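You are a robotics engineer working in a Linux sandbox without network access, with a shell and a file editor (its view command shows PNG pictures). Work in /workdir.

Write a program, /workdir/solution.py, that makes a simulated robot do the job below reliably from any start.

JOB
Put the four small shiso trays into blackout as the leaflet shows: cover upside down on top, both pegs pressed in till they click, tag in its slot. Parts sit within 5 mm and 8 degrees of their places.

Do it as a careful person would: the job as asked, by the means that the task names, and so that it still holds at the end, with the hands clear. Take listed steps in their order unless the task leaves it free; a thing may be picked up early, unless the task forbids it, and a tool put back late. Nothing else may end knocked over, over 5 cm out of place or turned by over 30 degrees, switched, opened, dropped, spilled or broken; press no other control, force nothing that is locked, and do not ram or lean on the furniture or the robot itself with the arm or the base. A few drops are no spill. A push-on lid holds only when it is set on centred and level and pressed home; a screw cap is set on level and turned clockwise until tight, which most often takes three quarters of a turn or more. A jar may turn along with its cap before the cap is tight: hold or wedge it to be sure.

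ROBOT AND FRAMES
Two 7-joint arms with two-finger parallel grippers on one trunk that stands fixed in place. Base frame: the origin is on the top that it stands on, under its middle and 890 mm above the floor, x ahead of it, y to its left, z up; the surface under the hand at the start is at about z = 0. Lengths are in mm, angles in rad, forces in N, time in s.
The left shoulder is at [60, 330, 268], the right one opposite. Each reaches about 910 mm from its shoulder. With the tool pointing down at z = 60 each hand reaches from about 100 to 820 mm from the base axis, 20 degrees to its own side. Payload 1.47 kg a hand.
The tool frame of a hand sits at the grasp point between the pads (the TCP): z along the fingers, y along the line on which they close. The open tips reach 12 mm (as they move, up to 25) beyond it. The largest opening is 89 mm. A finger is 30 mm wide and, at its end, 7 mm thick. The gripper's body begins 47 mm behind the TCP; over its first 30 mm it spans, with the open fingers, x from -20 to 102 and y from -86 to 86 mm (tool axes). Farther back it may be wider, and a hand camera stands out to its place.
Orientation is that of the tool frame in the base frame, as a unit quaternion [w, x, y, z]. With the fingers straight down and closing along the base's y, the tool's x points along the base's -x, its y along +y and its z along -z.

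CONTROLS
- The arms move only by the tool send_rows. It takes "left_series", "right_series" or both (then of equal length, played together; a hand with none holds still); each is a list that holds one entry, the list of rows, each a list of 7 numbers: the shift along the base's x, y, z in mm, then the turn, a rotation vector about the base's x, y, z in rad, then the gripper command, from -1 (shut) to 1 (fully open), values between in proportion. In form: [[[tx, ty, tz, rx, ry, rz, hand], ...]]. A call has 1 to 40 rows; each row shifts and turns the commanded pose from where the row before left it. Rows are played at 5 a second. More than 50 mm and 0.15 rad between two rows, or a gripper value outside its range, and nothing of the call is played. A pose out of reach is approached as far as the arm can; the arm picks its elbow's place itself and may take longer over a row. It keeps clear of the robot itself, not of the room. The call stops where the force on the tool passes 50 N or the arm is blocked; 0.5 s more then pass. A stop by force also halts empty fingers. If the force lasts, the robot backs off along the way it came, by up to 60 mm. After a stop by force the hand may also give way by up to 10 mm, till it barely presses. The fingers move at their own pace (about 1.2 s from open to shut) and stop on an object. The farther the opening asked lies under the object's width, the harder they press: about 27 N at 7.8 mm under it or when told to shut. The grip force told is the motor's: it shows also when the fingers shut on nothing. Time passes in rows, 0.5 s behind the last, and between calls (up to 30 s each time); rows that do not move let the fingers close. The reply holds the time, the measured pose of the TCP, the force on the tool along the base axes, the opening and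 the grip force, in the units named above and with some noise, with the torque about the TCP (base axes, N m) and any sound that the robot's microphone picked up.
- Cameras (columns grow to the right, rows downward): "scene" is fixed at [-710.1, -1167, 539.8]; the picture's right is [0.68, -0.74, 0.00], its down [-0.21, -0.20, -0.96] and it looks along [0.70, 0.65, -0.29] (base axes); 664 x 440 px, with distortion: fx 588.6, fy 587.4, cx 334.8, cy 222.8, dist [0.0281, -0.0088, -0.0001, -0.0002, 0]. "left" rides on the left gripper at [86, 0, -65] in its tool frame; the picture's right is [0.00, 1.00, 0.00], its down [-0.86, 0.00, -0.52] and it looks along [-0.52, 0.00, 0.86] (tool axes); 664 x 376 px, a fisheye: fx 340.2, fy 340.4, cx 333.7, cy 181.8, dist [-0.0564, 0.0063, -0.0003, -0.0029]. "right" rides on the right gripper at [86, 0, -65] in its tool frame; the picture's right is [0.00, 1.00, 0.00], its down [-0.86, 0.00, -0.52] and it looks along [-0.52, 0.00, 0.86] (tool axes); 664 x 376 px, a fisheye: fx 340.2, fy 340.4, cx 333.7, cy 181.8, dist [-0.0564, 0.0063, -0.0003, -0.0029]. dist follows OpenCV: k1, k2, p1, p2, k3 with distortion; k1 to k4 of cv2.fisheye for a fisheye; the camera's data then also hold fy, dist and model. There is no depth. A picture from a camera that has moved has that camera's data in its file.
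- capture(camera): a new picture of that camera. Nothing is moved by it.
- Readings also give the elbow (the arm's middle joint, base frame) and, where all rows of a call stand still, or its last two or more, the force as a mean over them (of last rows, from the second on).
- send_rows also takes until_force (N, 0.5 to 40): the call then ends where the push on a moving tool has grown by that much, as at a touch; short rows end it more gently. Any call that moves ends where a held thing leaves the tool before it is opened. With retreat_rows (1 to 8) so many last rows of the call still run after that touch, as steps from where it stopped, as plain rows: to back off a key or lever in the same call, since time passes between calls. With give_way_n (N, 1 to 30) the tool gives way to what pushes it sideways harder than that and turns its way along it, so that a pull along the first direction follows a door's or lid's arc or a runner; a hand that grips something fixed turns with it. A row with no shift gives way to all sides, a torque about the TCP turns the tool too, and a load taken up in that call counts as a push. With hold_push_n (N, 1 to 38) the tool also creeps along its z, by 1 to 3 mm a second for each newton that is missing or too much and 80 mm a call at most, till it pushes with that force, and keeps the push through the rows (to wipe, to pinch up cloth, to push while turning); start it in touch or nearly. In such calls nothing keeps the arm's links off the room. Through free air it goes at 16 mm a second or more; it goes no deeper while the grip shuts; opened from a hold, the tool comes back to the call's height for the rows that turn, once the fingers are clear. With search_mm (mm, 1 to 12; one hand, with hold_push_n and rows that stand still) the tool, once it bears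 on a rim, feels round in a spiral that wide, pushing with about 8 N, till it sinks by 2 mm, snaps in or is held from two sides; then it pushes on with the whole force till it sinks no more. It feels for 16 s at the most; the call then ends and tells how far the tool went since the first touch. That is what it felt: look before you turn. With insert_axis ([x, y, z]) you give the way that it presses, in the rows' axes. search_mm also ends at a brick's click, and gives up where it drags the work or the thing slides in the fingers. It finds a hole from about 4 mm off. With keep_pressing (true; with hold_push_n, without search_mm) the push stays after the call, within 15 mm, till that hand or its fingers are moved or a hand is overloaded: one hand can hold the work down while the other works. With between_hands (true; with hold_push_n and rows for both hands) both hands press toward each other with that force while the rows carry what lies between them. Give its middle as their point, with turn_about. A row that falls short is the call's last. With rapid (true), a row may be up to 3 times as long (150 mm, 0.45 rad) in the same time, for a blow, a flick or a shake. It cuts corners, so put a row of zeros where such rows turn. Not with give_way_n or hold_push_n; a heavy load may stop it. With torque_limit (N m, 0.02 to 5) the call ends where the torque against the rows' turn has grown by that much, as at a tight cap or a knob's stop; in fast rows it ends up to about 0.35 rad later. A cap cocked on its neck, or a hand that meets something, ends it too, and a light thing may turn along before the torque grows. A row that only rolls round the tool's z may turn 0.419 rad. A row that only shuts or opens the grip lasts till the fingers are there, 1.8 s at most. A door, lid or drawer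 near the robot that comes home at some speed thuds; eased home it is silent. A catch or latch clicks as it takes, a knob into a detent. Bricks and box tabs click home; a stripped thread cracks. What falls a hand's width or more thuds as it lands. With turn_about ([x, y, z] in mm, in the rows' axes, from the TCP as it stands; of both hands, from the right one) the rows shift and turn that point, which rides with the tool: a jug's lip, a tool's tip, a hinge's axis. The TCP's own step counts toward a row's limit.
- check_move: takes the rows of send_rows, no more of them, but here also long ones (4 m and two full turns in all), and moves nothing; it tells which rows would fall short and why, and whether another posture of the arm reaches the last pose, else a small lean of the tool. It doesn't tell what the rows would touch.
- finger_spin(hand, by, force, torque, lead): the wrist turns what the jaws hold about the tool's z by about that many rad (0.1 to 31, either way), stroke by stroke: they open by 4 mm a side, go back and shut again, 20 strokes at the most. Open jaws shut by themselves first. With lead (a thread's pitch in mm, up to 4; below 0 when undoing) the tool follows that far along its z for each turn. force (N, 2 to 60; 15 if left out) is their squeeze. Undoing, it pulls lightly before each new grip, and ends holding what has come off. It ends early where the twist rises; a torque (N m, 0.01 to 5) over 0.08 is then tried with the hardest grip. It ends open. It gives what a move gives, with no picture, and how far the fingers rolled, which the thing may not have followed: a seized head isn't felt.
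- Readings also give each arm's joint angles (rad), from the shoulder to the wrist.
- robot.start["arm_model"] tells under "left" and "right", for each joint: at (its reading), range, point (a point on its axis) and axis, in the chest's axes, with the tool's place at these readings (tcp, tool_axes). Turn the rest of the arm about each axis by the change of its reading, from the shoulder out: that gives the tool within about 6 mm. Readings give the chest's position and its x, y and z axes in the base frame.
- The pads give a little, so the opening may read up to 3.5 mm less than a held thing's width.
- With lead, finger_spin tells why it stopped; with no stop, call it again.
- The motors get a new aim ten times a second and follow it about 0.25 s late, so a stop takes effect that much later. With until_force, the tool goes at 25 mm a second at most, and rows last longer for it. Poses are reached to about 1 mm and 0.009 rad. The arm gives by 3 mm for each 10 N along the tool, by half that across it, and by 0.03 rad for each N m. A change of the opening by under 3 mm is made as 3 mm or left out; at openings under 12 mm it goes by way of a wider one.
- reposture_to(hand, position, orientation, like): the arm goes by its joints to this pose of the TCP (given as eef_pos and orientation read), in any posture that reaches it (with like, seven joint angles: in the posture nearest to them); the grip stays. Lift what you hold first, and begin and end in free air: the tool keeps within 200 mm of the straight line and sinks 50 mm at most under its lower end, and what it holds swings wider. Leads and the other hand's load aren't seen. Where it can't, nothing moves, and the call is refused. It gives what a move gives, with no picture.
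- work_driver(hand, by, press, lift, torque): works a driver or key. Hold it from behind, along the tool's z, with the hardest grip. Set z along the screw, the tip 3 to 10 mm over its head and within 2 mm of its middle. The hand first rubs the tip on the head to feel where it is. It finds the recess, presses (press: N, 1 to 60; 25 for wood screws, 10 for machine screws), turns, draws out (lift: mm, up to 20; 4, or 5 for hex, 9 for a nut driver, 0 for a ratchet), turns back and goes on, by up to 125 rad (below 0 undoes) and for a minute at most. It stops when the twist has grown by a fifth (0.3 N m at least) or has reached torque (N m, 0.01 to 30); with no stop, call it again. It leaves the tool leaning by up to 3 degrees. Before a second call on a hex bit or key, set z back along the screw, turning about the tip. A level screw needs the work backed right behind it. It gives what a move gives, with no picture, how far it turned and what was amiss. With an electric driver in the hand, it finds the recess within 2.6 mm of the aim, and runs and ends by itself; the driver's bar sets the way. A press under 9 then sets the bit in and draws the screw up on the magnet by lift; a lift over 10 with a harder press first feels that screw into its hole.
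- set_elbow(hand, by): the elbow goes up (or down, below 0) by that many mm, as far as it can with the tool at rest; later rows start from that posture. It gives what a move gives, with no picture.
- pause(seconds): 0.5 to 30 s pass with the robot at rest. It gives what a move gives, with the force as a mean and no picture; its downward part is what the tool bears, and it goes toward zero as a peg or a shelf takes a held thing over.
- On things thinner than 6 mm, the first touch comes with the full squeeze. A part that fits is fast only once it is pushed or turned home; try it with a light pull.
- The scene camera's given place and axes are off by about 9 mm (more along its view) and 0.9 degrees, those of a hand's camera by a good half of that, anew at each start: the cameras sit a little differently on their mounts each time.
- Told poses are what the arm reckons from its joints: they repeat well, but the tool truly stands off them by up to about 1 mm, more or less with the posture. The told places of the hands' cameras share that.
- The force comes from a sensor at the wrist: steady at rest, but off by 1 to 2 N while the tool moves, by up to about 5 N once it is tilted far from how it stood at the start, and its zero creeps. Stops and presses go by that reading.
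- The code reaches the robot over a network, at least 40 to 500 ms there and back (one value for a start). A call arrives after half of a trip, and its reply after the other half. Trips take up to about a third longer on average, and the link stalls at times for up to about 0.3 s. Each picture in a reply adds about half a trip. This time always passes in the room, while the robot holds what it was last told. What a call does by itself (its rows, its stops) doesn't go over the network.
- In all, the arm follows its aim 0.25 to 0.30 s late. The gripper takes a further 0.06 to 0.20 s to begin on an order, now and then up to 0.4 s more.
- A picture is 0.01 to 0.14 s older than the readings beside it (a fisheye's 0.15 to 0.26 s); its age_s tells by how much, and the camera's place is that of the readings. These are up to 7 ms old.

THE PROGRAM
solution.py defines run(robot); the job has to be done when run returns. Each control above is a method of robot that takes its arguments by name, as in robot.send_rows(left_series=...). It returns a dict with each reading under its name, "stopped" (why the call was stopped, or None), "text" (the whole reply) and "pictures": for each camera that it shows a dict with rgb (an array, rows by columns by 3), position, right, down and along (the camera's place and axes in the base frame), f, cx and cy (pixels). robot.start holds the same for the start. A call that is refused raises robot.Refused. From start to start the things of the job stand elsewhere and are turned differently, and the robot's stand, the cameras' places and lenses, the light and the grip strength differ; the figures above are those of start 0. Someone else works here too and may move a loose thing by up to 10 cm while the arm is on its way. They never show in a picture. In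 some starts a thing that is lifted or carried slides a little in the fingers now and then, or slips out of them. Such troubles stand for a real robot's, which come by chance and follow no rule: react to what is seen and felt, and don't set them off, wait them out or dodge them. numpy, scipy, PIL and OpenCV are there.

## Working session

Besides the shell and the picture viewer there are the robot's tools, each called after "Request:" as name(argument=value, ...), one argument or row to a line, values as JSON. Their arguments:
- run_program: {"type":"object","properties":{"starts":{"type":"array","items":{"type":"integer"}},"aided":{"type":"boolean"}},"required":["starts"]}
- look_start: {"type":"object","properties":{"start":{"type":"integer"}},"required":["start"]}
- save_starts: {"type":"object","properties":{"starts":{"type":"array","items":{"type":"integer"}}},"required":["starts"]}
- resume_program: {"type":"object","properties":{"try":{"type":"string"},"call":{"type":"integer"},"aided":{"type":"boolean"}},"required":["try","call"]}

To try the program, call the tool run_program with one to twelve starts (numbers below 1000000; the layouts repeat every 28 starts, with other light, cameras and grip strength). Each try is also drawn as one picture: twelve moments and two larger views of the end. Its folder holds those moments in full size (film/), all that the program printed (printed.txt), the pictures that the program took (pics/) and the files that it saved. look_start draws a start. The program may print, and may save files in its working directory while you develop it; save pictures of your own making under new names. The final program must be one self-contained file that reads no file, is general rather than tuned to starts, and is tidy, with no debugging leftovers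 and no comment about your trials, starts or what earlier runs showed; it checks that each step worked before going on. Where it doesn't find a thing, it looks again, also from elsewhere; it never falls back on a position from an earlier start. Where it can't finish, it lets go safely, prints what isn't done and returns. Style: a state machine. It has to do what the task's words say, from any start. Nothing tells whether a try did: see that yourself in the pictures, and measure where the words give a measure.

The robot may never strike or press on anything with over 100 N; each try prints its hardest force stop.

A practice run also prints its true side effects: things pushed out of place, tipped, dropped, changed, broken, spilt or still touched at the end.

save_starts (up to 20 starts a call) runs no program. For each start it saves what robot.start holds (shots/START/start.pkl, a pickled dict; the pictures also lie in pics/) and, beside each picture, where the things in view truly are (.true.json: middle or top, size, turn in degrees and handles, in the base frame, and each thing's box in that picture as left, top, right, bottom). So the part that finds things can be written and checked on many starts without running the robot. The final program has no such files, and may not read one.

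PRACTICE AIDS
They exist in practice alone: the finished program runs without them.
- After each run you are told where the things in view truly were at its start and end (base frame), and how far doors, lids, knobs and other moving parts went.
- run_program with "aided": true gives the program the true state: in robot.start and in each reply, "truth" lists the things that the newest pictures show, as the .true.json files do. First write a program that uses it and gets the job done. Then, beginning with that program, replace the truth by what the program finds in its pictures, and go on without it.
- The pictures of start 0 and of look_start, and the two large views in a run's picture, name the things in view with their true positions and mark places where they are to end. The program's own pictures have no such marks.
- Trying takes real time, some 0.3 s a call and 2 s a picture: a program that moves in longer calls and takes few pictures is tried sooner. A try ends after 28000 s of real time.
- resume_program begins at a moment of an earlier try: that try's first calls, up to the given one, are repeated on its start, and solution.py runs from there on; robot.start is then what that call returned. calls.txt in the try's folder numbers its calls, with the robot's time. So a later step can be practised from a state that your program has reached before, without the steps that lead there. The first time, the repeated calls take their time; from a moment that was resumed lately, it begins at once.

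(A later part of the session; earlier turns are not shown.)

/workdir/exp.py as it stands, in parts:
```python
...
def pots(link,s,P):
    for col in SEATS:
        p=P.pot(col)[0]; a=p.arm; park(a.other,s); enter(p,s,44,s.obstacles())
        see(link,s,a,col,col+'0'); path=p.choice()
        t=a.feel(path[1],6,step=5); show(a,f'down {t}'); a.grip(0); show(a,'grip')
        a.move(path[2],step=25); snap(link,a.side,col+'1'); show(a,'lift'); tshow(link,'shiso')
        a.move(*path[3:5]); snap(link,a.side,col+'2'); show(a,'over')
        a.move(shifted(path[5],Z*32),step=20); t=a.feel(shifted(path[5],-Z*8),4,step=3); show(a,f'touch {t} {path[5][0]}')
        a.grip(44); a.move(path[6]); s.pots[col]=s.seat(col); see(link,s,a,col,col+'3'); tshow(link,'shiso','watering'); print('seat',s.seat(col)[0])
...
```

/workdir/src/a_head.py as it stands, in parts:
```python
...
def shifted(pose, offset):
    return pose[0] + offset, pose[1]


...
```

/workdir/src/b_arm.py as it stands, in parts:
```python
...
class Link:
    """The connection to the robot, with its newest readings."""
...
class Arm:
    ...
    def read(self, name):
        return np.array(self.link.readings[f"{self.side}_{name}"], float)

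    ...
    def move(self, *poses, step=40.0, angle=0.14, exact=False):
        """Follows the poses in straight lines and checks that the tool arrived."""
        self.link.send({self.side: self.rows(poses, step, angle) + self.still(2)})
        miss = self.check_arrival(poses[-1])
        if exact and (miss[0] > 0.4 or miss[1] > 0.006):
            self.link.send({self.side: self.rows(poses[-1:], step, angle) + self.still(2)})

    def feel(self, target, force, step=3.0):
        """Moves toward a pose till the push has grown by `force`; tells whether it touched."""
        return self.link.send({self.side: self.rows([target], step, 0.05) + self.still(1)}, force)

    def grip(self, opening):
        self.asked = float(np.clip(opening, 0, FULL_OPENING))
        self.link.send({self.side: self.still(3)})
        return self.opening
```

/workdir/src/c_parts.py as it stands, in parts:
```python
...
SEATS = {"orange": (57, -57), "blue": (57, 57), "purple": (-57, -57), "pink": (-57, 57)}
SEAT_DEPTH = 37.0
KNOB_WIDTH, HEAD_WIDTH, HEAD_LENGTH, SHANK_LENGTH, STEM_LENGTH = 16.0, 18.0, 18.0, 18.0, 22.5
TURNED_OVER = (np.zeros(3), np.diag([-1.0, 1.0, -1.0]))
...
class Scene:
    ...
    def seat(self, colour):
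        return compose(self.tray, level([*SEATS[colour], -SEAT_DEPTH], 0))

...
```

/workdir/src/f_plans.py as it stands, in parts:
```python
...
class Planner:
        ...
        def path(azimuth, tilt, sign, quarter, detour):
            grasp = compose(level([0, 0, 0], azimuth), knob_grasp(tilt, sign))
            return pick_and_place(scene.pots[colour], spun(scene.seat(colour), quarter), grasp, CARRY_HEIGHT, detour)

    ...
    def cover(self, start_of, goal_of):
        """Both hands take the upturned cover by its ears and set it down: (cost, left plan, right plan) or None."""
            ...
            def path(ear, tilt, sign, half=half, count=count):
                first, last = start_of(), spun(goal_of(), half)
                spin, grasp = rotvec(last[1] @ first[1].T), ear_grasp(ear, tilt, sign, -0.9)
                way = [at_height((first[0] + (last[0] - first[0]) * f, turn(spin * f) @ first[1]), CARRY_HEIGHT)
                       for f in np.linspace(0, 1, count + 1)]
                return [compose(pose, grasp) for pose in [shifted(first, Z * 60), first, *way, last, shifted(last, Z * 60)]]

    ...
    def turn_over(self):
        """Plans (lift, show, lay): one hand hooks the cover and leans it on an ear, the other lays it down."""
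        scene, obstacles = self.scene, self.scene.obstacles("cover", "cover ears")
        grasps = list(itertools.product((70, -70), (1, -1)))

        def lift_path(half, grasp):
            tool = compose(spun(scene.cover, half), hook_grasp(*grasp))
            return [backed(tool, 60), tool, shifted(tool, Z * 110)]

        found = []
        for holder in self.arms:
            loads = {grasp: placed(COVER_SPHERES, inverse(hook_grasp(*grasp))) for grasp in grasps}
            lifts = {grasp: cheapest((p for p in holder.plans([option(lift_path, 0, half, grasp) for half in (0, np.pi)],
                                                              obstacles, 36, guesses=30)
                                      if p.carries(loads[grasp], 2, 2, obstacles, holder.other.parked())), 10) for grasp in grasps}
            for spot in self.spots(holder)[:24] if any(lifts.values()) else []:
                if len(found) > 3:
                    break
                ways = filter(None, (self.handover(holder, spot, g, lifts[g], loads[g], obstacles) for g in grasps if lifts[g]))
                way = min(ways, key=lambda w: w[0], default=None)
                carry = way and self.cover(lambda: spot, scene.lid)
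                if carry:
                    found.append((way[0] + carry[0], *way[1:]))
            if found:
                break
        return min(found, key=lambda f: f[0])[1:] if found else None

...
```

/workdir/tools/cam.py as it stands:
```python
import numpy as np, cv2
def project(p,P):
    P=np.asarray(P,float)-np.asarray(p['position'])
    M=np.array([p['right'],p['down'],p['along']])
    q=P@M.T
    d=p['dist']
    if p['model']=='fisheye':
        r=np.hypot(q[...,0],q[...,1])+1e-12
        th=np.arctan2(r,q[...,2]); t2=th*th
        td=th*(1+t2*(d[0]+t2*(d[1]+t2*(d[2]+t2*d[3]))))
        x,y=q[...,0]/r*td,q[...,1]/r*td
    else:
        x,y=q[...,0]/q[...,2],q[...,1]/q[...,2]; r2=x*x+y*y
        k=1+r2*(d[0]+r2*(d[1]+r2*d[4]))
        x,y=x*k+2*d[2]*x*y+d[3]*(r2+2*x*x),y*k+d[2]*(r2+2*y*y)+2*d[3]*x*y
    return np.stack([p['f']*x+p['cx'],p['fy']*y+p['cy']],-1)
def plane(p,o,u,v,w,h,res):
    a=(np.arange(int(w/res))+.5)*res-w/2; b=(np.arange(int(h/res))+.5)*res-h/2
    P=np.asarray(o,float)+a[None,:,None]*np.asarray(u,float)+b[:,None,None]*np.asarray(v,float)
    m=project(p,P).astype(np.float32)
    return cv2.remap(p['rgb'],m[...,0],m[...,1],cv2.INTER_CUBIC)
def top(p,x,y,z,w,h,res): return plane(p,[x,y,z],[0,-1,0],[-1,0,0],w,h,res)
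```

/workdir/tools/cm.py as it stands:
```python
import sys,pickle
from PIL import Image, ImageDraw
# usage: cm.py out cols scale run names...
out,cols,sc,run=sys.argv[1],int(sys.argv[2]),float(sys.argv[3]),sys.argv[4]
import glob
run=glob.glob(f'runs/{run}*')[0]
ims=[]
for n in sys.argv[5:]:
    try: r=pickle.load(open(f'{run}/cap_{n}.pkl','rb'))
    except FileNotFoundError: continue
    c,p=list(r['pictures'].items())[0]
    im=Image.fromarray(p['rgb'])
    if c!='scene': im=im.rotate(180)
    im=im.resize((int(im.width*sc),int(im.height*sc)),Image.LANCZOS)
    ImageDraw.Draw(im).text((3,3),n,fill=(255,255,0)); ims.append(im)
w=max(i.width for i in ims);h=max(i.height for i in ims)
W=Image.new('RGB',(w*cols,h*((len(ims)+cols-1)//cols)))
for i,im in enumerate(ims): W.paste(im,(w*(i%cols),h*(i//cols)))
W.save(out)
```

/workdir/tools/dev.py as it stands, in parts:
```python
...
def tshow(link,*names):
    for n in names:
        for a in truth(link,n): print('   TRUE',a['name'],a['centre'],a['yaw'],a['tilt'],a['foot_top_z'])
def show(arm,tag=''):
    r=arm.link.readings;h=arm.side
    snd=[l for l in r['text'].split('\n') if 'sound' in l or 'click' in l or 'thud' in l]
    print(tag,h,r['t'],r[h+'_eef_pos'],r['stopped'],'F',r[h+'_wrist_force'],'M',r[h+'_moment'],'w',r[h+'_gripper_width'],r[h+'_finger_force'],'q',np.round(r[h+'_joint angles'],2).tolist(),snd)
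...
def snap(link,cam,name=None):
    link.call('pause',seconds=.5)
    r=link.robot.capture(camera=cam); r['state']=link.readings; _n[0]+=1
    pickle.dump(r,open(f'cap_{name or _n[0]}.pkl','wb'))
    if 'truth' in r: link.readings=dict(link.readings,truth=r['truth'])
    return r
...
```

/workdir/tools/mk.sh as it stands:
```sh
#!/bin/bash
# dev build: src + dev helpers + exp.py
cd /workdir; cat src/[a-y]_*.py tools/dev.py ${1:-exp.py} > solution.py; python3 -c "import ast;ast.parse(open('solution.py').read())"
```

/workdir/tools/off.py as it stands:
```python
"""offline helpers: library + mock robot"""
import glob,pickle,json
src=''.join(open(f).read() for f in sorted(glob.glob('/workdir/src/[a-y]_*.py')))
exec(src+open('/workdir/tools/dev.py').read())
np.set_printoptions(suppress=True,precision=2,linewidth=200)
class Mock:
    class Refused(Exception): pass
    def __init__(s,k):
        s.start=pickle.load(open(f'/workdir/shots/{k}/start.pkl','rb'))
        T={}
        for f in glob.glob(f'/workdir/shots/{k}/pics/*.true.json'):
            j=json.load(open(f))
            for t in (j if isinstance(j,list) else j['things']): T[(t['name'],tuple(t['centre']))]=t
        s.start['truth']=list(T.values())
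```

```bash
cd /workdir && cut -c1-200 runs/011_start3/printed.txt | grep -v "^  File\|^    " | sed 's/stopped in row.*got//' | head -90; python3 tools/cm.py view/m.png 3 0.75 011 orange0 orange1 orange2 blue0 blue2 blue3 pink2 pink3 c0
```

```text
down False left 14.8 [423.0, 55.4, 81.8] None F [-0.2, 0.2, 0.0] M [-0.03, -0.03, 0.01] w 44.3 0.0 q [0.82, 0.18, -0.18, 2.28, 0.06, 0.68, -2.54] []
grip left 16.9 [423.1, 55.1, 82.1] None F [0.3, -0.2, 0.2] M [-0.06, 0.05, 0.01] w 17.6 28.2 q [0.82, 0.18, -0.18, 2.28, 0.06, 0.68, -2.54] []
lift left 20.0 [422.9, 54.7, 173.0] None F [-0.1, 0.4, -1.3] M [-0.07, -0.03, -0.01] w 17.6 28.2 q [0.81, 0.02, -0.17, 2.19, 0.01, 0.94, -2.5] []
   TRUE small shiso tray [285.0, 215.0, 40.0] -76.0 0 [8.0, 71.0]
   TRUE small shiso tray [423.0, 55.0, 130.0] 0.0 0 [99.0, 162.0]
   TRUE small shiso tray [285.0, 55.0, 40.0] 91.0 0 [8.0, 71.0]
   TRUE small shiso tray [463.0, 320.0, 32.0] -106.0 0 [0.0, 63.0]
over left 24.0 [283.2, -122.8, 173.1] None F [0.1, 0.3, -1.3] M [-0.04, 0.0, 0.0] w 17.6 28.0 q [1.04, 0.17, 0.08, 1.99, -0.02, 0.98, -2.01] []
touch True [ 283.  -123.    84.2] left 29.3 [283.5, -123.5, 88.8] stopped in row 12 (left hand): the force on the tool changed by as much as was asked; the commanded pose now lies on the row's line, a
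   TRUE small shiso tray [285.0, 215.0, 40.0] -76.0 0 [8.0, 71.0]
   TRUE small shiso tray [284.0, -124.0, 46.0] 0.0 0 [14.0, 77.0]
   TRUE small shiso tray [285.0, 55.0, 40.0] 91.0 0 [8.0, 71.0]
   TRUE small shiso tray [463.0, 320.0, 32.0] -106.0 0 [0.0, 63.0]
   TRUE square watering tray [331.0, -180.0, 28.0] -90.0 0 [8.0, 48.0]
seat [ 283. -123.   11.]
down False left 44.9 [462.5, 320.3, 72.9] None F [-0.1, 0.2, 0.2] M [-0.03, -0.02, 0.0] w 43.5 0.1 q [0.74, 0.07, -0.71, 2.48, 0.09, 0.6, -2.41] []
grip left 46.8 [462.4, 320.3, 72.9] None F [0.0, -0.2, 0.3] M [0.01, -0.02, -0.01] w 17.6 27.2 q [0.74, 0.07, -0.71, 2.48, 0.09, 0.6, -2.41] []
lift left 50.2 [462.8, 320.3, 173.5] None F [0.1, 0.0, -1.4] M [0.0, 0.0, 0.01] w 17.6 27.7 q [0.79, -0.21, -0.75, 2.37, -0.18, 0.94, -2.21] []
   TRUE small shiso tray [285.0, 215.0, 40.0] -76.0 0 [8.0, 71.0]
   TRUE small shiso tray [284.0, -124.0, 46.0] 0.0 0 [14.0, 77.0]
   TRUE small shiso tray [285.0, 55.0, 40.0] 91.0 0 [8.0, 71.0]
   TRUE small shiso tray [463.0, 321.0, 132.0] -106.0 0 [100.0, 164.0]
over left 56.3 [283.5, -237.5, 173.8] None F [0.1, -0.1, -1.3] M [0.01, 0.0, 0.0] w 17.6 27.8 q [1.29, 0.52, -0.12, 1.5, 0.06, 1.13, -0.94] []
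touch True [ 283.  -237.    84.2] left 61.7 [283.1, -236.1, 87.4] stopped in row 12 (left hand): the force on the tool changed by as much as was asked; the commanded pose now lies on the row's line, a
   TRUE small shiso tray [285.0, 215.0, 40.0] -76.0 0 [8.0, 71.0]
   TRUE small shiso tray [284.0, -124.0, 46.0] 0.0 0 [14.0, 77.0]
   TRUE small shiso tray [285.0, 55.0, 40.0] 91.0 0 [8.0, 71.0]
   TRUE small shiso tray [284.0, -236.0, 46.0] -90.0 0 [14.0, 77.0]
   TRUE square watering tray [331.0, -180.0, 28.0] -90.0 0 [8.0, 48.0]
seat [ 283. -237.   11.]
down False right 89.9 [284.6, 214.2, 81.6] None F [0.0, 0.1, -0.3] M [0.0, 0.0, 0.0] w 44.3 0.1 q [0.96, 0.57, 0.26, 1.71, -0.18, 0.88, -0.0] []
grip right 91.9 [284.7, 214.3, 81.9] None F [0.4, -0.2, -0.1] M [0.03, -0.05, 0.0] w 17.6 28.5 q [0.96, 0.57, 0.26, 1.71, -0.18, 0.88, -0.0] []
lift right 95.2 [284.8, 214.4, 173.0] None F [0.1, -0.5, -1.2] M [0.08, 0.02, -0.01] w 17.6 27.5 q [0.94, 0.47, 0.29, 1.6, -0.15, 1.11, -0.02] []
   TRUE small shiso tray [284.0, 215.0, 131.0] -76.0 1 [98.0, 163.0]
   TRUE small shiso tray [284.0, -124.0, 46.0] 0.0 0 [14.0, 77.0]
   TRUE small shiso tray [285.0, 55.0, 40.0] 91.0 0 [8.0, 71.0]
   TRUE small shiso tray [284.0, -236.0, 46.0] -90.0 0 [14.0, 77.0]
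over right 100.0 [396.7, -122.3, 173.2] None F [-0.3, 0.0, -1.4] M [0.02, -0.03, -0.01] w 17.6 28.2 q [0.52, -0.18, 0.04, 2.4, 0.01, 0.92, -0.51] []
touch True [ 397.  -123.    84.2] right 104.7 [396.7, -123.8, 95.8] stopped in row 9 (right hand): the force on the tool changed by as much as was asked; the commanded pose now lies on the row's line,
   TRUE small shiso tray [399.0, -123.0, 49.0] -88.0 5 [13.0, 85.0]
   TRUE small shiso tray [284.0, -124.0, 46.0] 0.0 0 [14.0, 77.0]
   TRUE small shiso tray [285.0, 55.0, 40.0] 91.0 0 [8.0, 71.0]
   TRUE small shiso tray [284.0, -236.0, 46.0] -90.0 0 [14.0, 77.0]
   TRUE square watering tray [331.0, -180.0, 28.0] -90.0 0 [8.0, 48.0]
seat [ 397. -123.   11.]
down False right 120.6 [285.7, 54.6, 81.2] None F [0.0, -0.2, 0.2] M [0.04, -0.01, -0.01] w 43.5 0.1 q [0.72, 0.16, 0.31, 2.32, -0.07, 0.67, 0.02] []
grip right 122.5 [285.8, 54.8, 81.3] None F [-1.0, -0.5, 0.0] M [0.04, -0.02, -0.02] w 17.6 27.5 q [0.72, 0.16, 0.31, 2.32, -0.07, 0.67, 0.02] []
lift right 125.8 [285.2, 54.4, 173.1] None F [-0.2, -0.6, -1.5] M [0.1, -0.03, -0.02] w 17.6 27.4 q [0.71, -0.02, 0.33, 2.23, 0.0, 0.92, -0.02] []
   TRUE small shiso tray [399.0, -123.0, 49.0] -88.0 5 [13.0, 85.0]
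   TRUE small shiso tray [284.0, -124.0, 46.0] 0.0 0 [14.0, 77.0]
   TRUE small shiso tray [285.0, 54.0, 131.0] 91.0 1 [99.0, 164.0]
   TRUE small shiso tray [284.0, -236.0, 46.0] -90.0 0 [14.0, 77.0]
over right 130.2 [396.9, -236.9, 173.2] None F [0.1, -0.2, -1.2] M [0.03, 0.01, -0.02] w 17.6 27.3 q [0.39, -0.34, -0.11, 2.54, -0.05, 0.94, -0.74] []
touch True [ 397.  -237.    84.2] right 135.2 [396.5, -236.6, 90.5] stopped in row 11 (right hand): the force on the tool changed by as much as was asked; the commanded pose now lies on the row's line
   TRUE small shiso tray [399.0, -123.0, 49.0] -88.0 5 [13.0, 85.0]
   TRUE small shiso tray [284.0, -124.0, 46.0] 0.0 0 [14.0, 77.0]
   TRUE small shiso tray [399.0, -236.0, 49.0] 89.0 5 [13.0, 85.0]
   TRUE small shiso tray [284.0, -236.0, 46.0] -90.0 0 [14.0, 77.0]
   TRUE square watering tray [331.0, -180.0, 28.0] -90.0 0 [8.0, 48.0]
seat [ 397. -237.   11.]
left (array([360., 140.,   8.]), array([[-1.,  0.,  0.],
in False left 172.4 [207.8, -459.9, 50.6] None F [-0.3, 0.0, -0.5] M [-0.05, -0.04, 0.03] w 35.6 0.1 q [1.14, 1.1, 0.33, 1.28, -0.19, 0.04, 1.34] []
hook left 174.4 [207.8, -459.8, 50.3] None F [-0.2, -0.5, -0.7] M [0.03, 0.07, 0.08] w 13.5 28.6 q [1.14, 1.1, 0.33, 1.28, -0.18, 0.04, 1.34] []
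Traceback (most recent call last):
<run_path>.Slipped: stopped in row 5 (left hand): the held thing left the tool; the commanded pose is now the measured one
```

View /workdir/view/m.png

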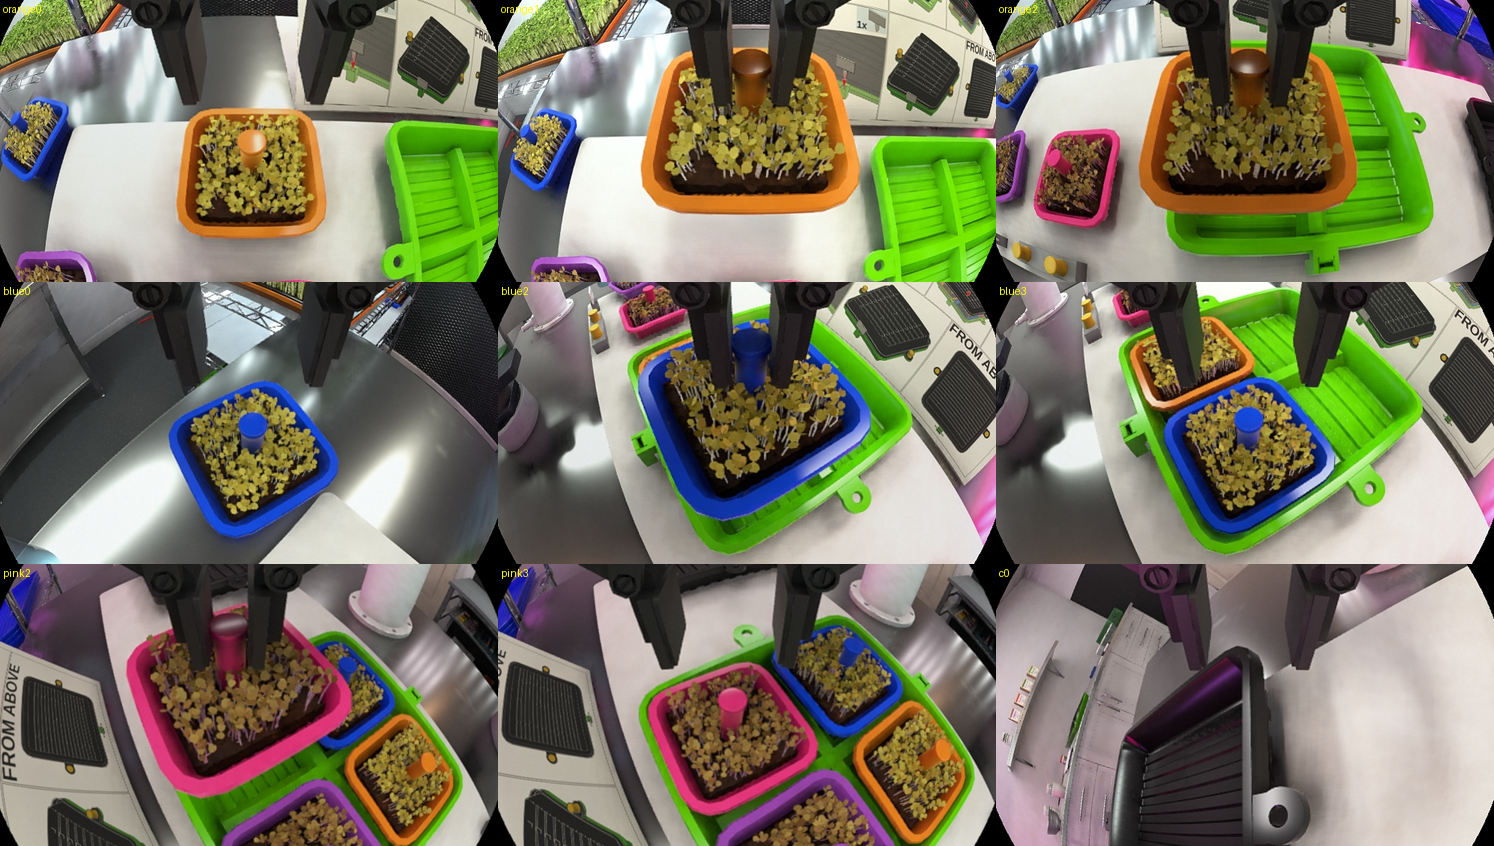

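View /workdir/runs/011_start3/film.png

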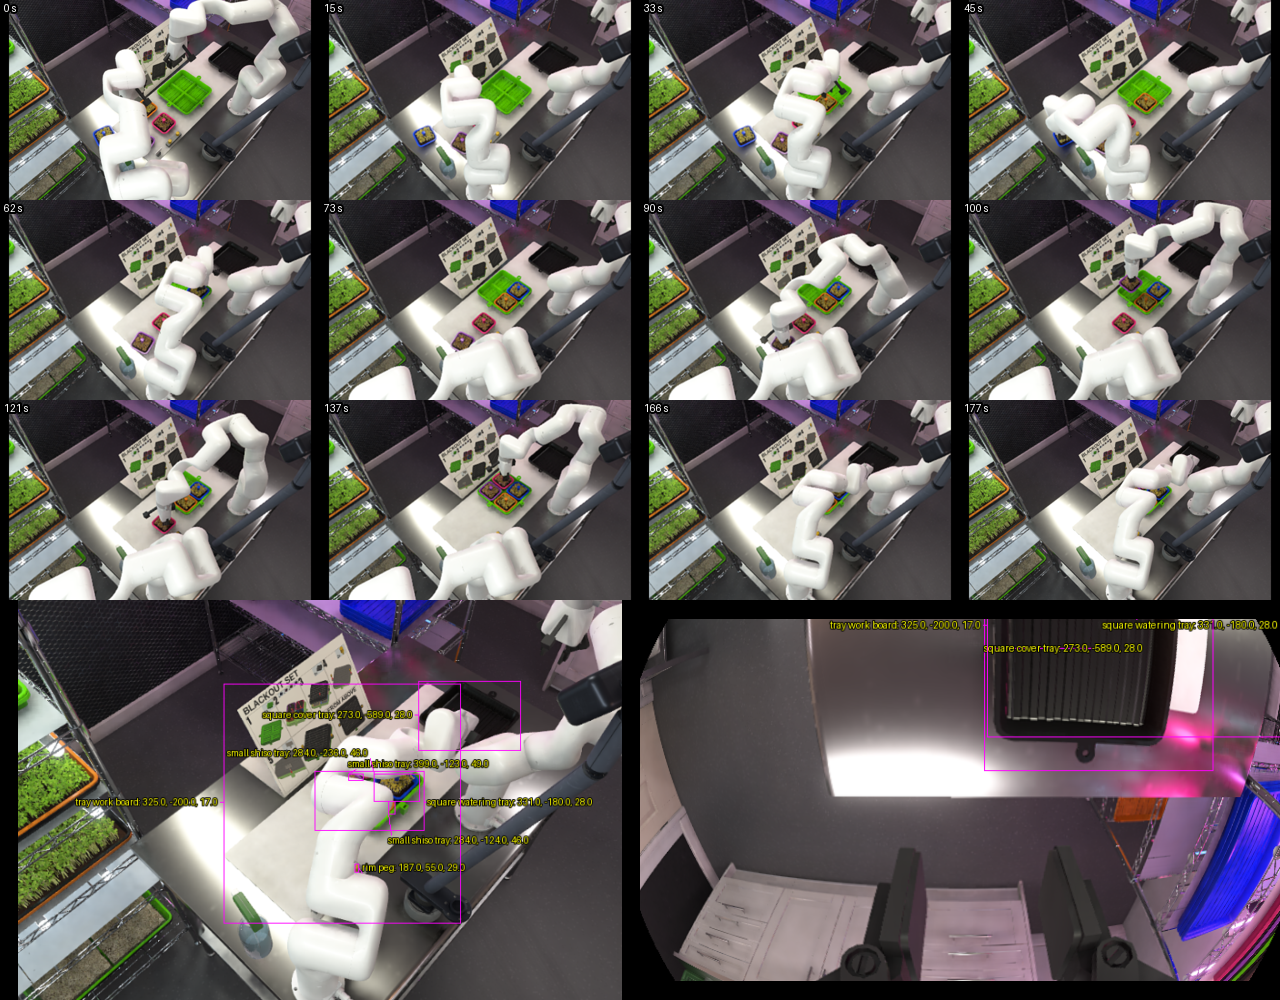

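```bash
cd /workdir && tail -22 runs/011_start3/calls.txt; cat tools/ba.py | head -40
```

```text
72 130.2 s pause
73 130.4 s capture
74 132.3 s send_rows
75 135.2 s send_rows
76 137.2 s send_rows
77 138.7 s send_rows
78 140.0 s pause
79 140.2 s capture
80 141.3 s reposture_to
81 144.1 s reposture_to
82 146.2 s reposture_to
83 155.9 s send_rows
84 158.9 s reposture_to
85 161.0 s reposture_to
86 163.9 s reposture_to
87 166.1 s reposture_to
88 167.5 s send_rows
89 168.7 s pause
90 169.0 s capture
91 172.4 s send_rows
92 174.4 s send_rows
93 176.4 s send_rows
import sys; sys.path.insert(0,'tools')
from cam import *
import pickle,itertools
from scipy.spatial.transform import Rotation as Rot
from scipy.optimize import least_squares
def rays(p,uv,k=(0,0,0,0)):
    x=(uv[:,0]-p['cx']-k[1])/(p['f']*(1+k[0])); y=(uv[:,1]-p['cy']-k[2])/(p['fy']*(1+k[0]))
    td=np.hypot(x,y)+1e-12; th=td.copy(); d=np.array(p['dist'])+[k[3],0,0,0]
    for _ in range(12):
        t2=th*th; th=td/(1+t2*(d[0]+t2*(d[1]+t2*(d[2]+t2*d[3]))))
    return np.stack([x/td*np.sin(th),y/td*np.sin(th),np.cos(th)],-1)
def corrected(p,x):
    M=np.array([p['right'],p['down'],p['along']]).T
    q=dict(p); q['position']=p['position']+M@x[:3]
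    M2=M@Rot.from_rotvec(x[3:6]).as_matrix()
    q['right'],q['down'],q['along']=M2.T
    return q
def solve(pics,intr=False):
    sift=cv2.SIFT_create(4000,contrastThreshold=0.015)
    F=[]
    for p in pics:
        g=cv2.cvtColor(p['rgb'],cv2.COLOR_RGB2GRAY)
        m=np.full(g.shape,255,np.uint8); m[245:,120:235]=0; m[245:,450:570]=0
        k,d=sift.detectAndCompute(cv2.resize(g,None,fx=2,fy=2,interpolation=cv2.INTER_CUBIC),cv2.resize(m,None,fx=2,fy=2))
        F.append(((np.array([a.pt for a in k])-0.25+.5)/2-.5,d))
    M=[]
    for i,j in itertools.combinations(range(len(pics)),2):
        ms=cv2.BFMatcher().knnMatch(F[i][1],F[j][1],2)
        g=[a for a,b in ms if a.distance<0.7*b.distance]
        if len(g)>5: M.append((i,j,F[i][0][[a.queryIdx for a in g]],F[j][0][[a.trainIdx for a in g]]))
    def res(x):
        out=[]
        k=x[6:10] if intr else (0,0,0,0)
        C=[corrected(p,x) for p in pics]
        for i,j,a,b in M:
            ra=rays(C[i],a,k)@np.array([C[i]['right'],C[i]['down'],C[i]['along']])
            rb=rays(C[j],b,k)@np.array([C[j]['right'],C[j]['down'],C[j]['along']])
            t=C[j]['position']-C[i]['position']; t/=np.linalg.norm(t)
            n=np.cross(ra,rb)@t
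            s=np.sqrt((np.cross(t,ra)**2).sum(1)+(np.cross(t,rb)**2).sum(1))
```

```bash
cd /workdir && cp exp.py tools/exp_job.py && cat > exp2.py <<'E'
def run(robot):
    print([k for k in robot.start])
    try: link=Link(robot)
    except Exception as e: print('no model',e); raise
    A=link.arms['left']; A.asked=0
    P=A.pose
    for h in (8,16,24,36,50,70,100):
        A.move(shifted(P,Z*h),step=10); snap(link,'left',f'h{h}'); show(A,f'h{h}'); tshow(link,'cover')
E
bash tools/mk.sh exp2.py
```

```text
(no output)
```

Request:
resume_program(
  try="runs/011_start3",
  call=92,
  aided=true,
)

```text
start 3: the program crashed; ended at 182 s after 7 calls; force stops 0; side effects: none; picture: runs/012_start3/film.png
truly, at the start (base frame, mm): square watering tray middle [331.0, -180.0, 28.0], turned -90.0 degrees; small shiso tray middle [285.0, 215.0, 40.0], turned -76.0 degrees; small shiso tray middle [423.0, 55.0, 40.0], turned 0.0 degrees; small shiso tray middle [285.0, 55.0, 40.0], turned 91.0 degrees; small shiso tray middle [463.0, 320.0, 32.0], turned -106.0 degrees; square cover tray middle [276.0, -580.0, 28.0], turned 89.0 degrees; crop tag middle [187.0, 200.0, 37.0], turned -90.0 degrees; rim peg middle [187.0, 115.0, 29.0], turned -90.0 degrees; rim peg middle [187.0, 55.0, 29.0], turned -90.0 degrees; misting bottle trigger middle [269.0, 358.0, 184.0], turned to -0.0 degrees (shut 0.0, open 20.0); misting bottle middle [239.0, 363.0, 114.0], turned 170.0 degrees; tray work board middle [325.0, -200.0, 17.0], turned -90.0 degrees; blackout leaflet middle [600.0, -198.0, 133.0], turned -89.0 degrees
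truly, at the end (base frame, mm): square watering tray middle [331.0, -180.0, 28.0], turned -90.0 degrees; small shiso tray middle [399.0, -123.0, 49.0], turned -88.0 degrees; small shiso tray middle [399.0, -236.0, 49.0], turned 89.0 degrees; small shiso tray middle [284.0, -236.0, 46.0], turned -90.0 degrees; square cover tray middle [276.0, -599.0, 28.0], turned 89.0 degrees; crop tag middle [187.0, 200.0, 37.0], turned -90.0 degrees; tray work board middle [325.0, -200.0, 17.0], turned -90.0 degrees
truly, parts that move: misting bottle trigger turns from 0 (shut) to 20 (open) degrees: -0 at the start, -0 to -0 on the way, -0 at the end
['stopped', 'text', 't', 'left_eef_pos', 'left_orientation', 'left_wrist_force', 'left_mean force', 'left_moment', 'left_gripper_width', 'left_finger_force', 'left_joint angles', 'left_elbow', 'right_eef_pos', 'right_orientation', 'right_wrist_force', 'right_mean force', 'right_moment', 'right_gripper_width', 'right_finger_force', 'right_joint angles', 'right_elbow', "left joints allow a turn about the tool's z of", 'chest position', 'chest axes', 'truth', 'pictures', 'arm_model']
h8 left 177.1 [208.3, -460.8, 64.6] None F [-0.2, 0.2, 4.1] M [-0.14, 0.06, 0.0] w 0.0 22.1 q [1.13, 1.08, 0.33, 1.31, -0.18, 0.03, 1.34] []
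   TRUE square cover tray [277.0, -599.0, 28.0] 89.0 0 [8.0, 48.0]
h16 left 180.1 [208.2, -460.5, 65.0] None F [0.0, -0.5, 3.4] M [-0.08, 0.03, 0.02] w 0.0 22.2 q [1.14, 1.07, 0.33, 1.3, -0.18, 0.06, 1.34] []
   TRUE square cover tray [276.0, -599.0, 28.0] 89.0 0 [8.0, 48.0]
Traceback (most recent call last):
  File "solution.py", line 861, in run
    A.move(shifted(P,Z*h),step=10); snap(link,'left',f'h{h}'); show(A,f'h{h}'); tshow(link,'cover')
    ~~~~~~^^^^^^^^^^^^^^^^^^^^^^^^
  File "solution.py", line 476, in move
    self.link.send({self.side: self.rows(poses, step, angle) + self.still(2)})
    ~~~~~~~~~~~~~~^^^^^^^^^^^^^^^^^^^^^^^^^^^^^^^^^^^^^^^^^^^^^^^^^^^^^^^^^^^^
  File "solution.py", line 259, in send
    raise Slipped(stopped)
<run_path>.Slipped: stopped in row 1 (left hand): the held thing left the tool; the commanded pose is now the measured one
```

```bash
cd /workdir && ls runs/012_start3 runs/012_start3/film; cat runs/012_start3/calls.txt | tail -10; python3 tools/cm.py view/m.png 2 1 012 h8 h16
cat > exp2.py <<'E'
def run(robot):
    link=Link(robot)
    A=link.arms['left']; show(A,'start'); tshow(link,'cover'); A.asked=36
    snap(link,'left','p0'); tshow(link,'cover')
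    for w in (26,18,12,6,0):
        A.grip(w); show(A,f'w{w}'); snap(link,'left',f'w{w}'); show(A,f'w{w}'); tshow(link,'cover')
    P=A.pose
    for h in (8,16,24,36,50,70,100):
        A.move(shifted(P,Z*h),step=10); snap(link,'left',f'h{h}'); show(A,f'h{h}'); tshow(link,'cover')
E
bash tools/mk.sh exp2.py
```

```text
runs/012_start3:
calls.txt
cap_h16.pkl
cap_h8.pkl
film
film.png
pics
printed.txt
solution.py

runs/012_start3/film:
00_0s.png
01_15s.png
02_33s.png
03_45s.png
04_62s.png
05_73s.png
06_90s.png
07_100s.png
08_121s.png
09_137s.png
10_166s.png
11_182s.png
90 169.0 s capture
91 172.4 s send_rows
92 174.4 s send_rows
93 175.8 s send_rows
94 177.1 s pause
95 177.3 s capture
96 178.9 s send_rows
97 180.1 s pause
98 180.3 s capture
99 181.5 s send_rows
```

Request:
resume_program(
  try="runs/011_start3",
  call=91,
  aided=true,
)

```text
start 3: the program ran to its end; ended at 212 s after 38 calls; force stops 0; side effects: dark dome is still touched; picture: runs/013_start3/film.png
truly, at the start (base frame, mm): square watering tray middle [331.0, -180.0, 28.0], turned -90.0 degrees; small shiso tray middle [285.0, 215.0, 40.0], turned -76.0 degrees; small shiso tray middle [423.0, 55.0, 40.0], turned 0.0 degrees; small shiso tray middle [285.0, 55.0, 40.0], turned 91.0 degrees; small shiso tray middle [463.0, 320.0, 32.0], turned -106.0 degrees; square cover tray middle [276.0, -580.0, 28.0], turned 89.0 degrees; crop tag middle [187.0, 200.0, 37.0], turned -90.0 degrees; rim peg middle [187.0, 115.0, 29.0], turned -90.0 degrees; rim peg middle [187.0, 55.0, 29.0], turned -90.0 degrees; misting bottle trigger middle [269.0, 358.0, 184.0], turned to -0.0 degrees (shut 0.0, open 20.0); misting bottle middle [239.0, 363.0, 114.0], turned 170.0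 degrees; tray work board middle [325.0, -200.0, 17.0], turned -90.0 degrees; blackout leaflet middle [600.0, -198.0, 133.0], turned -89.0 degrees
truly, at the end (base frame, mm): square watering tray middle [331.0, -180.0, 28.0], turned -90.0 degrees; small shiso tray middle [399.0, -123.0, 49.0], turned -88.0 degrees; small shiso tray middle [284.0, -124.0, 46.0], turned 0.0 degrees; small shiso tray middle [399.0, -236.0, 49.0], turned 89.0 degrees; small shiso tray middle [284.0, -236.0, 46.0], turned -90.0 degrees; square cover tray middle [269.0, -581.0, 103.0], turned 87.0 degrees; rim peg middle [187.0, 55.0, 29.0], turned -90.0 degrees; tray work board middle [325.0, -200.0, 17.0], turned -90.0 degrees
truly, parts that move: misting bottle trigger turns from 0 (shut) to 20 (open) degrees: -0 at the start, -0 to -0 on the way, -0 at the end
 M [0.0, -0.09, 0.05] w 13.5 16.8 q [1.14, 1.1, 0.32, 1.29, -0.18, 0.03, 1.34] []
w12 left 183.6 [208.3, -459.9, 50.0] None F [0.2, -0.7, -0.6] M [-0.04, 0.01, 0.06] w 13.5 16.7 q [1.14, 1.1, 0.33, 1.29, -0.18, 0.03, 1.34] []
   TRUE square cover tray [276.0, -583.0, 29.0] 89.0 1 [7.0, 51.0]
w6 left 185.3 [208.2, -459.9, 50.0] None F [-0.1, -0.4, -0.8] M [-0.01, 0.08, 0.07] w 13.5 17.2 q [1.14, 1.1, 0.33, 1.29, -0.18, 0.04, 1.34] []
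w6 left 186.6 [208.2, -459.9, 50.0] None F [-0.5, 0.4, -0.6] M [-0.05, 0.01, -0.01] w 13.5 16.8 q [1.14, 1.1, 0.33, 1.29, -0.18, 0.04, 1.34] []
   TRUE square cover tray [276.0, -583.0, 29.0] 89.0 1 [7.0, 51.0]
w0 left 188.3 [208.2, -459.9, 50.0] None F [-0.1, -0.7, -0.7] M [0.05, 0.09, 0.04] w 13.5 17.2 q [1.14, 1.1, 0.33, 1.29, -0.18, 0.04, 1.34] []
w0 left 189.6 [208.2, -459.9, 50.0] None F [-0.5, -0.2, -0.5] M [0.04, -0.05, 0.02] w 13.5 17.2 q [1.14, 1.1, 0.33, 1.28, -0.18, 0.04, 1.34] []
   TRUE square cover tray [276.0, -583.0, 29.0] 89.0 1 [7.0, 51.0]
h8 left 192.6 [208.1, -459.5, 58.3] None F [0.1, -0.7, -1.2] M [-0.01, -0.11, 0.08] w 14.0 17.1 q [1.14, 1.08, 0.32, 1.3, -0.18, 0.04, 1.35] []
   TRUE square cover tray [275.0, -582.0, 32.0] 88.0 3 [4.0, 60.0]
h16 left 195.5 [208.4, -459.6, 66.0] None F [-0.1, 0.1, -1.2] M [-0.03, -0.01, 0.01] w 14.0 17.2 q [1.13, 1.07, 0.33, 1.3, -0.18, 0.05, 1.34] []
   TRUE square cover tray [273.0, -583.0, 35.0] 89.0 5 [2.0, 68.0]
h24 left 198.6 [207.5, -460.6, 74.0] None F [-0.3, 0.3, -1.1] M [-0.02, -0.06, 0.05] w 14.0 17.5 q [1.14, 1.05, 0.32, 1.31, -0.18, 0.06, 1.35] []
   TRUE square cover tray [272.0, -583.0, 38.0] 88.0 7 [-1.0, 77.0]
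h36 left 201.8 [208.5, -459.4, 85.9] None F [-0.3, -0.3, -1.3] M [0.02, -0.06, 0.02] w 14.0 17.5 q [1.12, 1.03, 0.35, 1.32, -0.17, 0.08, 1.34] []
   TRUE square cover tray [270.0, -582.0, 44.0] 87.0 10 [-4.0, 91.0]
h50 left 205.0 [208.3, -459.7, 99.9] None F [-0.1, -0.3, -2.4] M [0.14, 0.06, 0.0] w 14.0 17.8 q [1.13, 1.0, 0.34, 1.32, -0.16, 0.11, 1.35] []
   TRUE square cover tray [270.0, -581.0, 52.0] 87.0 12 [-4.0, 107.0]
h70 left 208.3 [208.0, -459.8, 119.9] None F [-0.2, -0.3, -2.5] M [0.12, 0.06, 0.01] w 14.0 17.7 q [1.09, 0.97, 0.38, 1.33, -0.25, 0.13, 1.41] []
   TRUE square cover tray [269.0, -581.0, 72.0] 87.0 12 [18.0, 127.0]
h100 left 212.0 [208.2, -460.1, 150.0] None F [-0.2, -0.4, -2.2] M [0.15, 0.06, 0.01] w 14.0 17.6 q [1.06, 0.92, 0.41, 1.33, -0.3, 0.18, 1.45] []
   TRUE square cover tray [269.0, -581.0, 103.0] 87.0 12 [49.0, 157.0]
```

```bash
cd /workdir && head -14 runs/013_start3/printed.txt | cut -c1-200; cat runs/012_start3/printed.txt | head -5| cut -c1-250
cat > exp2.py <<'E'
def run(robot):
    link=Link(robot); print(robot.start['text'])
    A=link.arms['left']; show(A,'start'); tshow(link,'cover'); A.asked=0
    snap(link,'left','p0'); show(A,'p0'); tshow(link,'cover')
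    P=A.pose
    for h in (3,8,16,24,36,50,70,100):
        try: A.move(shifted(P,Z*h),step=10)
        except Trouble as e: print(e)
        print(link.readings['text'][:100]); snap(link,'left',f'h{h}'); show(A,f'h{h}'); tshow(link,'cover')
        if A.opening<5: break
E
bash tools/mk.sh exp2.py
```

```text
start left 172.4 [207.8, -460.0, 50.5] None F [-0.3, 0.0, -0.5] M [-0.05, -0.04, 0.03] w 35.6 0.0 q [1.14, 1.1, 0.33, 1.28, -0.19, 0.04, 1.34] []
   TRUE square cover tray [276.0, -580.0, 28.0] 89.0 0 [8.0, 48.0]
   TRUE square cover tray [276.0, -580.0, 28.0] 89.0 0 [8.0, 48.0]
w26 left 175.7 [207.9, -459.9, 50.6] None F [-0.3, -0.2, -0.7] M [-0.05, -0.04, 0.03] w 25.7 0.1 q [1.14, 1.1, 0.33, 1.28, -0.19, 0.04, 1.34] []
w26 left 177.0 [207.9, -459.9, 50.6] None F [-0.2, -0.2, -0.6] M [-0.05, -0.03, 0.01] w 25.7 0.0 q [1.14, 1.1, 0.33, 1.28, -0.19, 0.04, 1.34] []
   TRUE square cover tray [276.0, -580.0, 28.0] 89.0 0 [8.0, 48.0]
w18 left 179.2 [207.8, -459.8, 50.4] None F [-0.5, 0.3, -0.8] M [0.02, -0.02, 0.04] w 17.6 0.2 q [1.14, 1.1, 0.33, 1.29, -0.19, 0.04, 1.34] []
w18 left 180.4 [207.8, -459.8, 50.4] None F [-0.5, 0.5, -1.1] M [-0.06, -0.01, 0.03] w 17.6 0.7 q [1.14, 1.1, 0.33, 1.29, -0.19, 0.04, 1.34] []
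   TRUE square cover tray [276.0, -581.0, 29.0] 89.0 0 [8.0, 49.0]
w12 left 182.3 [208.2, -459.9, 50.2] None F [-0.6, 0.1, -0.5] M [0.0, -0.09, 0.05] w 13.5 16.8 q [1.14, 1.1, 0.32, 1.29, -0.18, 0.03, 1.34] []
w12 left 183.6 [208.3, -459.9, 50.0] None F [0.2, -0.7, -0.6] M [-0.04, 0.01, 0.06] w 13.5 16.7 q [1.14, 1.1, 0.33, 1.29, -0.18, 0.03, 1.34] []
   TRUE square cover tray [276.0, -583.0, 29.0] 89.0 1 [7.0, 51.0]
w6 left 185.3 [208.2, -459.9, 50.0] None F [-0.1, -0.4, -0.8] M [-0.01, 0.08, 0.07] w 13.5 17.2 q [1.14, 1.1, 0.33, 1.29, -0.18, 0.04, 1.34] []
w6 left 186.6 [208.2, -459.9, 50.0] None F [-0.5, 0.4, -0.6] M [-0.05, 0.01, -0.01] w 13.5 16.8 q [1.14, 1.1, 0.33, 1.29, -0.18, 0.04, 1.34] []
['stopped', 'text', 't', 'left_eef_pos', 'left_orientation', 'left_wrist_force', 'left_mean force', 'left_moment', 'left_gripper_width', 'left_finger_force', 'left_joint angles', 'left_elbow', 'right_eef_pos', 'right_orientation', 'right_wrist_force'
h8 left 177.1 [208.3, -460.8, 64.6] None F [-0.2, 0.2, 4.1] M [-0.14, 0.06, 0.0] w 0.0 22.1 q [1.13, 1.08, 0.33, 1.31, -0.18, 0.03, 1.34] []
   TRUE square cover tray [277.0, -599.0, 28.0] 89.0 0 [8.0, 48.0]
h16 left 180.1 [208.2, -460.5, 65.0] None F [0.0, -0.5, 3.4] M [-0.08, 0.03, 0.02] w 0.0 22.2 q [1.14, 1.07, 0.33, 1.3, -0.18, 0.06, 1.34] []
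   TRUE square cover tray [276.0, -599.0, 28.0] 89.0 0 [8.0, 48.0]
```

Request:
resume_program(
  try="runs/011_start3",
  call=92,
  aided=true,
)

```text
start 3: the program ran to its end; ended at 202 s after 26 calls; force stops 0; side effects: dark dome is still touched; picture: runs/014_start3/film.png
truly, at the start (base frame, mm): square watering tray middle [331.0, -180.0, 28.0], turned -90.0 degrees; small shiso tray middle [285.0, 215.0, 40.0], turned -76.0 degrees; small shiso tray middle [423.0, 55.0, 40.0], turned 0.0 degrees; small shiso tray middle [285.0, 55.0, 40.0], turned 91.0 degrees; small shiso tray middle [463.0, 320.0, 32.0], turned -106.0 degrees; square cover tray middle [276.0, -580.0, 28.0], turned 89.0 degrees; crop tag middle [187.0, 200.0, 37.0], turned -90.0 degrees; rim peg middle [187.0, 115.0, 29.0], turned -90.0 degrees; rim peg middle [187.0, 55.0, 29.0], turned -90.0 degrees; misting bottle trigger middle [269.0, 358.0, 184.0], turned to -0.0 degrees (shut 0.0, open 20.0); misting bottle middle [239.0, 363.0, 114.0], turned 170.0 degrees; tray work board middle [325.0, -200.0, 17.0], turned -90.0 degrees; blackout leaflet middle [600.0, -198.0, 133.0], turned -89.0 degrees
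truly, at the end (base frame, mm): square watering tray middle [331.0, -180.0, 28.0], turned -90.0 degrees; small shiso tray middle [399.0, -123.0, 49.0], turned -88.0 degrees; small shiso tray middle [284.0, -124.0, 46.0], turned 0.0 degrees; small shiso tray middle [399.0, -236.0, 49.0], turned 89.0 degrees; small shiso tray middle [284.0, -236.0, 46.0], turned -90.0 degrees; square cover tray middle [276.0, -583.0, 128.0], turned 89.0 degrees; rim peg middle [187.0, 55.0, 29.0], turned -90.0 degrees; tray work board middle [325.0, -200.0, 17.0], turned -90.0 degrees
truly, parts that move: misting bottle trigger turns from 0 (shut) to 20 (open) degrees: -0 at the start, -0 to -0 on the way, -0 at the end
5
left_eef_pos: [207.9, -459.8, 52.7]
left_orientation: [0.378, 0.926, -0.008, -0.002]
left_w
h3 left 178.8 [207.9, -459.8, 52.8] None F [-0.3, 0.0, -2.2] M [0.13, 0.07, 0.03] w 13.5 27.6 q [1.13, 1.1, 0.33, 1.28, -0.18, 0.05, 1.34] []
   TRUE square cover tray [276.0, -583.0, 31.0] 89.0 1 [8.0, 53.0]
t: 180.6
left_eef_pos: [207.4, -459.1, 58.1]
left_orientation: [0.384, 0.923, -0.009, 0.0]
left_wris
h8 left 181.9 [207.8, -459.6, 58.4] None F [-0.2, -0.1, -2.0] M [0.15, 0.08, 0.02] w 13.5 27.7 q [1.13, 1.08, 0.33, 1.3, -0.18, 0.03, 1.34] []
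   TRUE square cover tray [276.0, -583.0, 38.0] 89.0 0 [17.0, 60.0]
t: 183.6
left_eef_pos: [208.4, -459.9, 66.1]
left_orientation: [0.38, 0.925, -0.009, -0.002]
left_wr
h16 left 184.9 [208.3, -459.9, 66.1] None F [-0.2, -0.4, -2.4] M [0.14, 0.07, 0.02] w 13.5 27.8 q [1.13, 1.07, 0.33, 1.3, -0.18, 0.06, 1.34] []
   TRUE square cover tray [276.0, -583.0, 44.0] 89.0 1 [22.0, 67.0]
t: 186.7
left_eef_pos: [207.8, -459.5, 74.6]
left_orientation: [0.378, 0.926, -0.008, -0.002]
left_w
h24 left 188.0 [207.8, -459.5, 74.6] None F [-0.2, -0.4, -1.9] M [0.21, 0.09, 0.01] w 13.5 27.8 q [1.13, 1.05, 0.34, 1.31, -0.18, 0.07, 1.34] []
   TRUE square cover tray [276.0, -582.0, 53.0] 89.0 1 [30.0, 75.0]
t: 190.0
left_eef_pos: [208.0, -460.1, 85.7]
left_orientation: [0.378, 0.926, -0.008, -0.002]
left_w
h36 left 191.3 [207.9, -460.1, 85.9] None F [-0.3, -0.2, -2.4] M [0.12, 0.07, 0.01] w 13.5 27.7 q [1.13, 1.03, 0.34, 1.31, -0.17, 0.09, 1.34] []
   TRUE square cover tray [276.0, -583.0, 64.0] 89.0 1 [41.0, 87.0]
t: 193.2
left_eef_pos: [207.7, -459.7, 100.2]
left_orientation: [0.382, 0.924, -0.008, -0.004]
left_
h50 left 194.5 [207.7, -459.7, 100.2] None F [-0.2, -0.4, -2.2] M [0.17, 0.08, 0.01] w 13.5 28.1 q [1.12, 1.0, 0.35, 1.33, -0.17, 0.1, 1.34] []
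   TRUE square cover tray [276.0, -583.0, 78.0] 89.0 1 [56.0, 101.0]
t: 196.6
left_eef_pos: [207.9, -460.1, 120.0]
left_orientation: [0.38, 0.925, -0.009, 0.0]
left_wris
h70 left 197.9 [207.9, -460.1, 119.9] None F [0.0, -0.4, -2.4] M [0.14, 0.09, 0.0] w 13.5 28.2 q [1.1, 0.97, 0.37, 1.33, -0.26, 0.14, 1.42] []
   TRUE square cover tray [276.0, -583.0, 98.0] 89.0 1 [74.0, 122.0]
t: 200.2
left_eef_pos: [207.6, -460.0, 151.0]
left_orientation: [0.379, 0.925, -0.007, -0.003]
left_
h100 left 201.4 [207.6, -460.0, 150.9] None F [-0.2, 0.0, -2.2] M [0.12, 0.07, 0.01] w 13.5 27.4 q [1.06, 0.92, 0.43, 1.32, -0.32, 0.2, 1.47] []
   TRUE square cover tray [276.0, -583.0, 128.0] 89.0 1 [104.0, 152.0]
```

```bash
cd /workdir
python3 - <<'E'
s=open('src/c_parts.py').read()
s=s.replace('57','56').replace('SEAT_DEPTH = 37.0','SEAT_DEPTH = 34.0').replace('STEM_LENGTH = 16.0,','STEM_LENGTH = 18.0,')
open('src/c_parts.py','w').write(s)
s=open('src/f_plans.py').read()
s=s.replace("        for holder in self.arms:\n","        for holder in sorted(self.arms, key=lambda arm: np.linalg.norm(scene.cover[0] - arm.chain.base)):\n")
open('src/f_plans.py','w').write(s)
s=open('exp.py').read()
s=s.replace("a.move(shifted(path[5],Z*32),step=20); t=a.feel(shifted(path[5],-Z*8),4,step=3); show(a,f'touch {t} {path[5][0]}')",
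"out=np.r_[(s.seat(col)[0]-s.tray[0])[:2],0]/56; a.move(shifted(path[5],Z*32+out*2.5),step=20); t=a.feel(shifted(path[5],Z*7+out*2.5),4,step=3); show(a,f'mid {t}'); t=a.feel(shifted(path[5],-Z*3),4,step=2); show(a,f'touch {t} {path[5][0]}')")
s=s.replace("snap(link,a.side,col+'1'); ","").replace("snap(link,a.side,col+'2'); ","").replace("show(a,'lift'); tshow(link,'shiso')","")
open('exp.py','w').write(s)
E
bash tools/mk.sh
```

```text
(no output)
```

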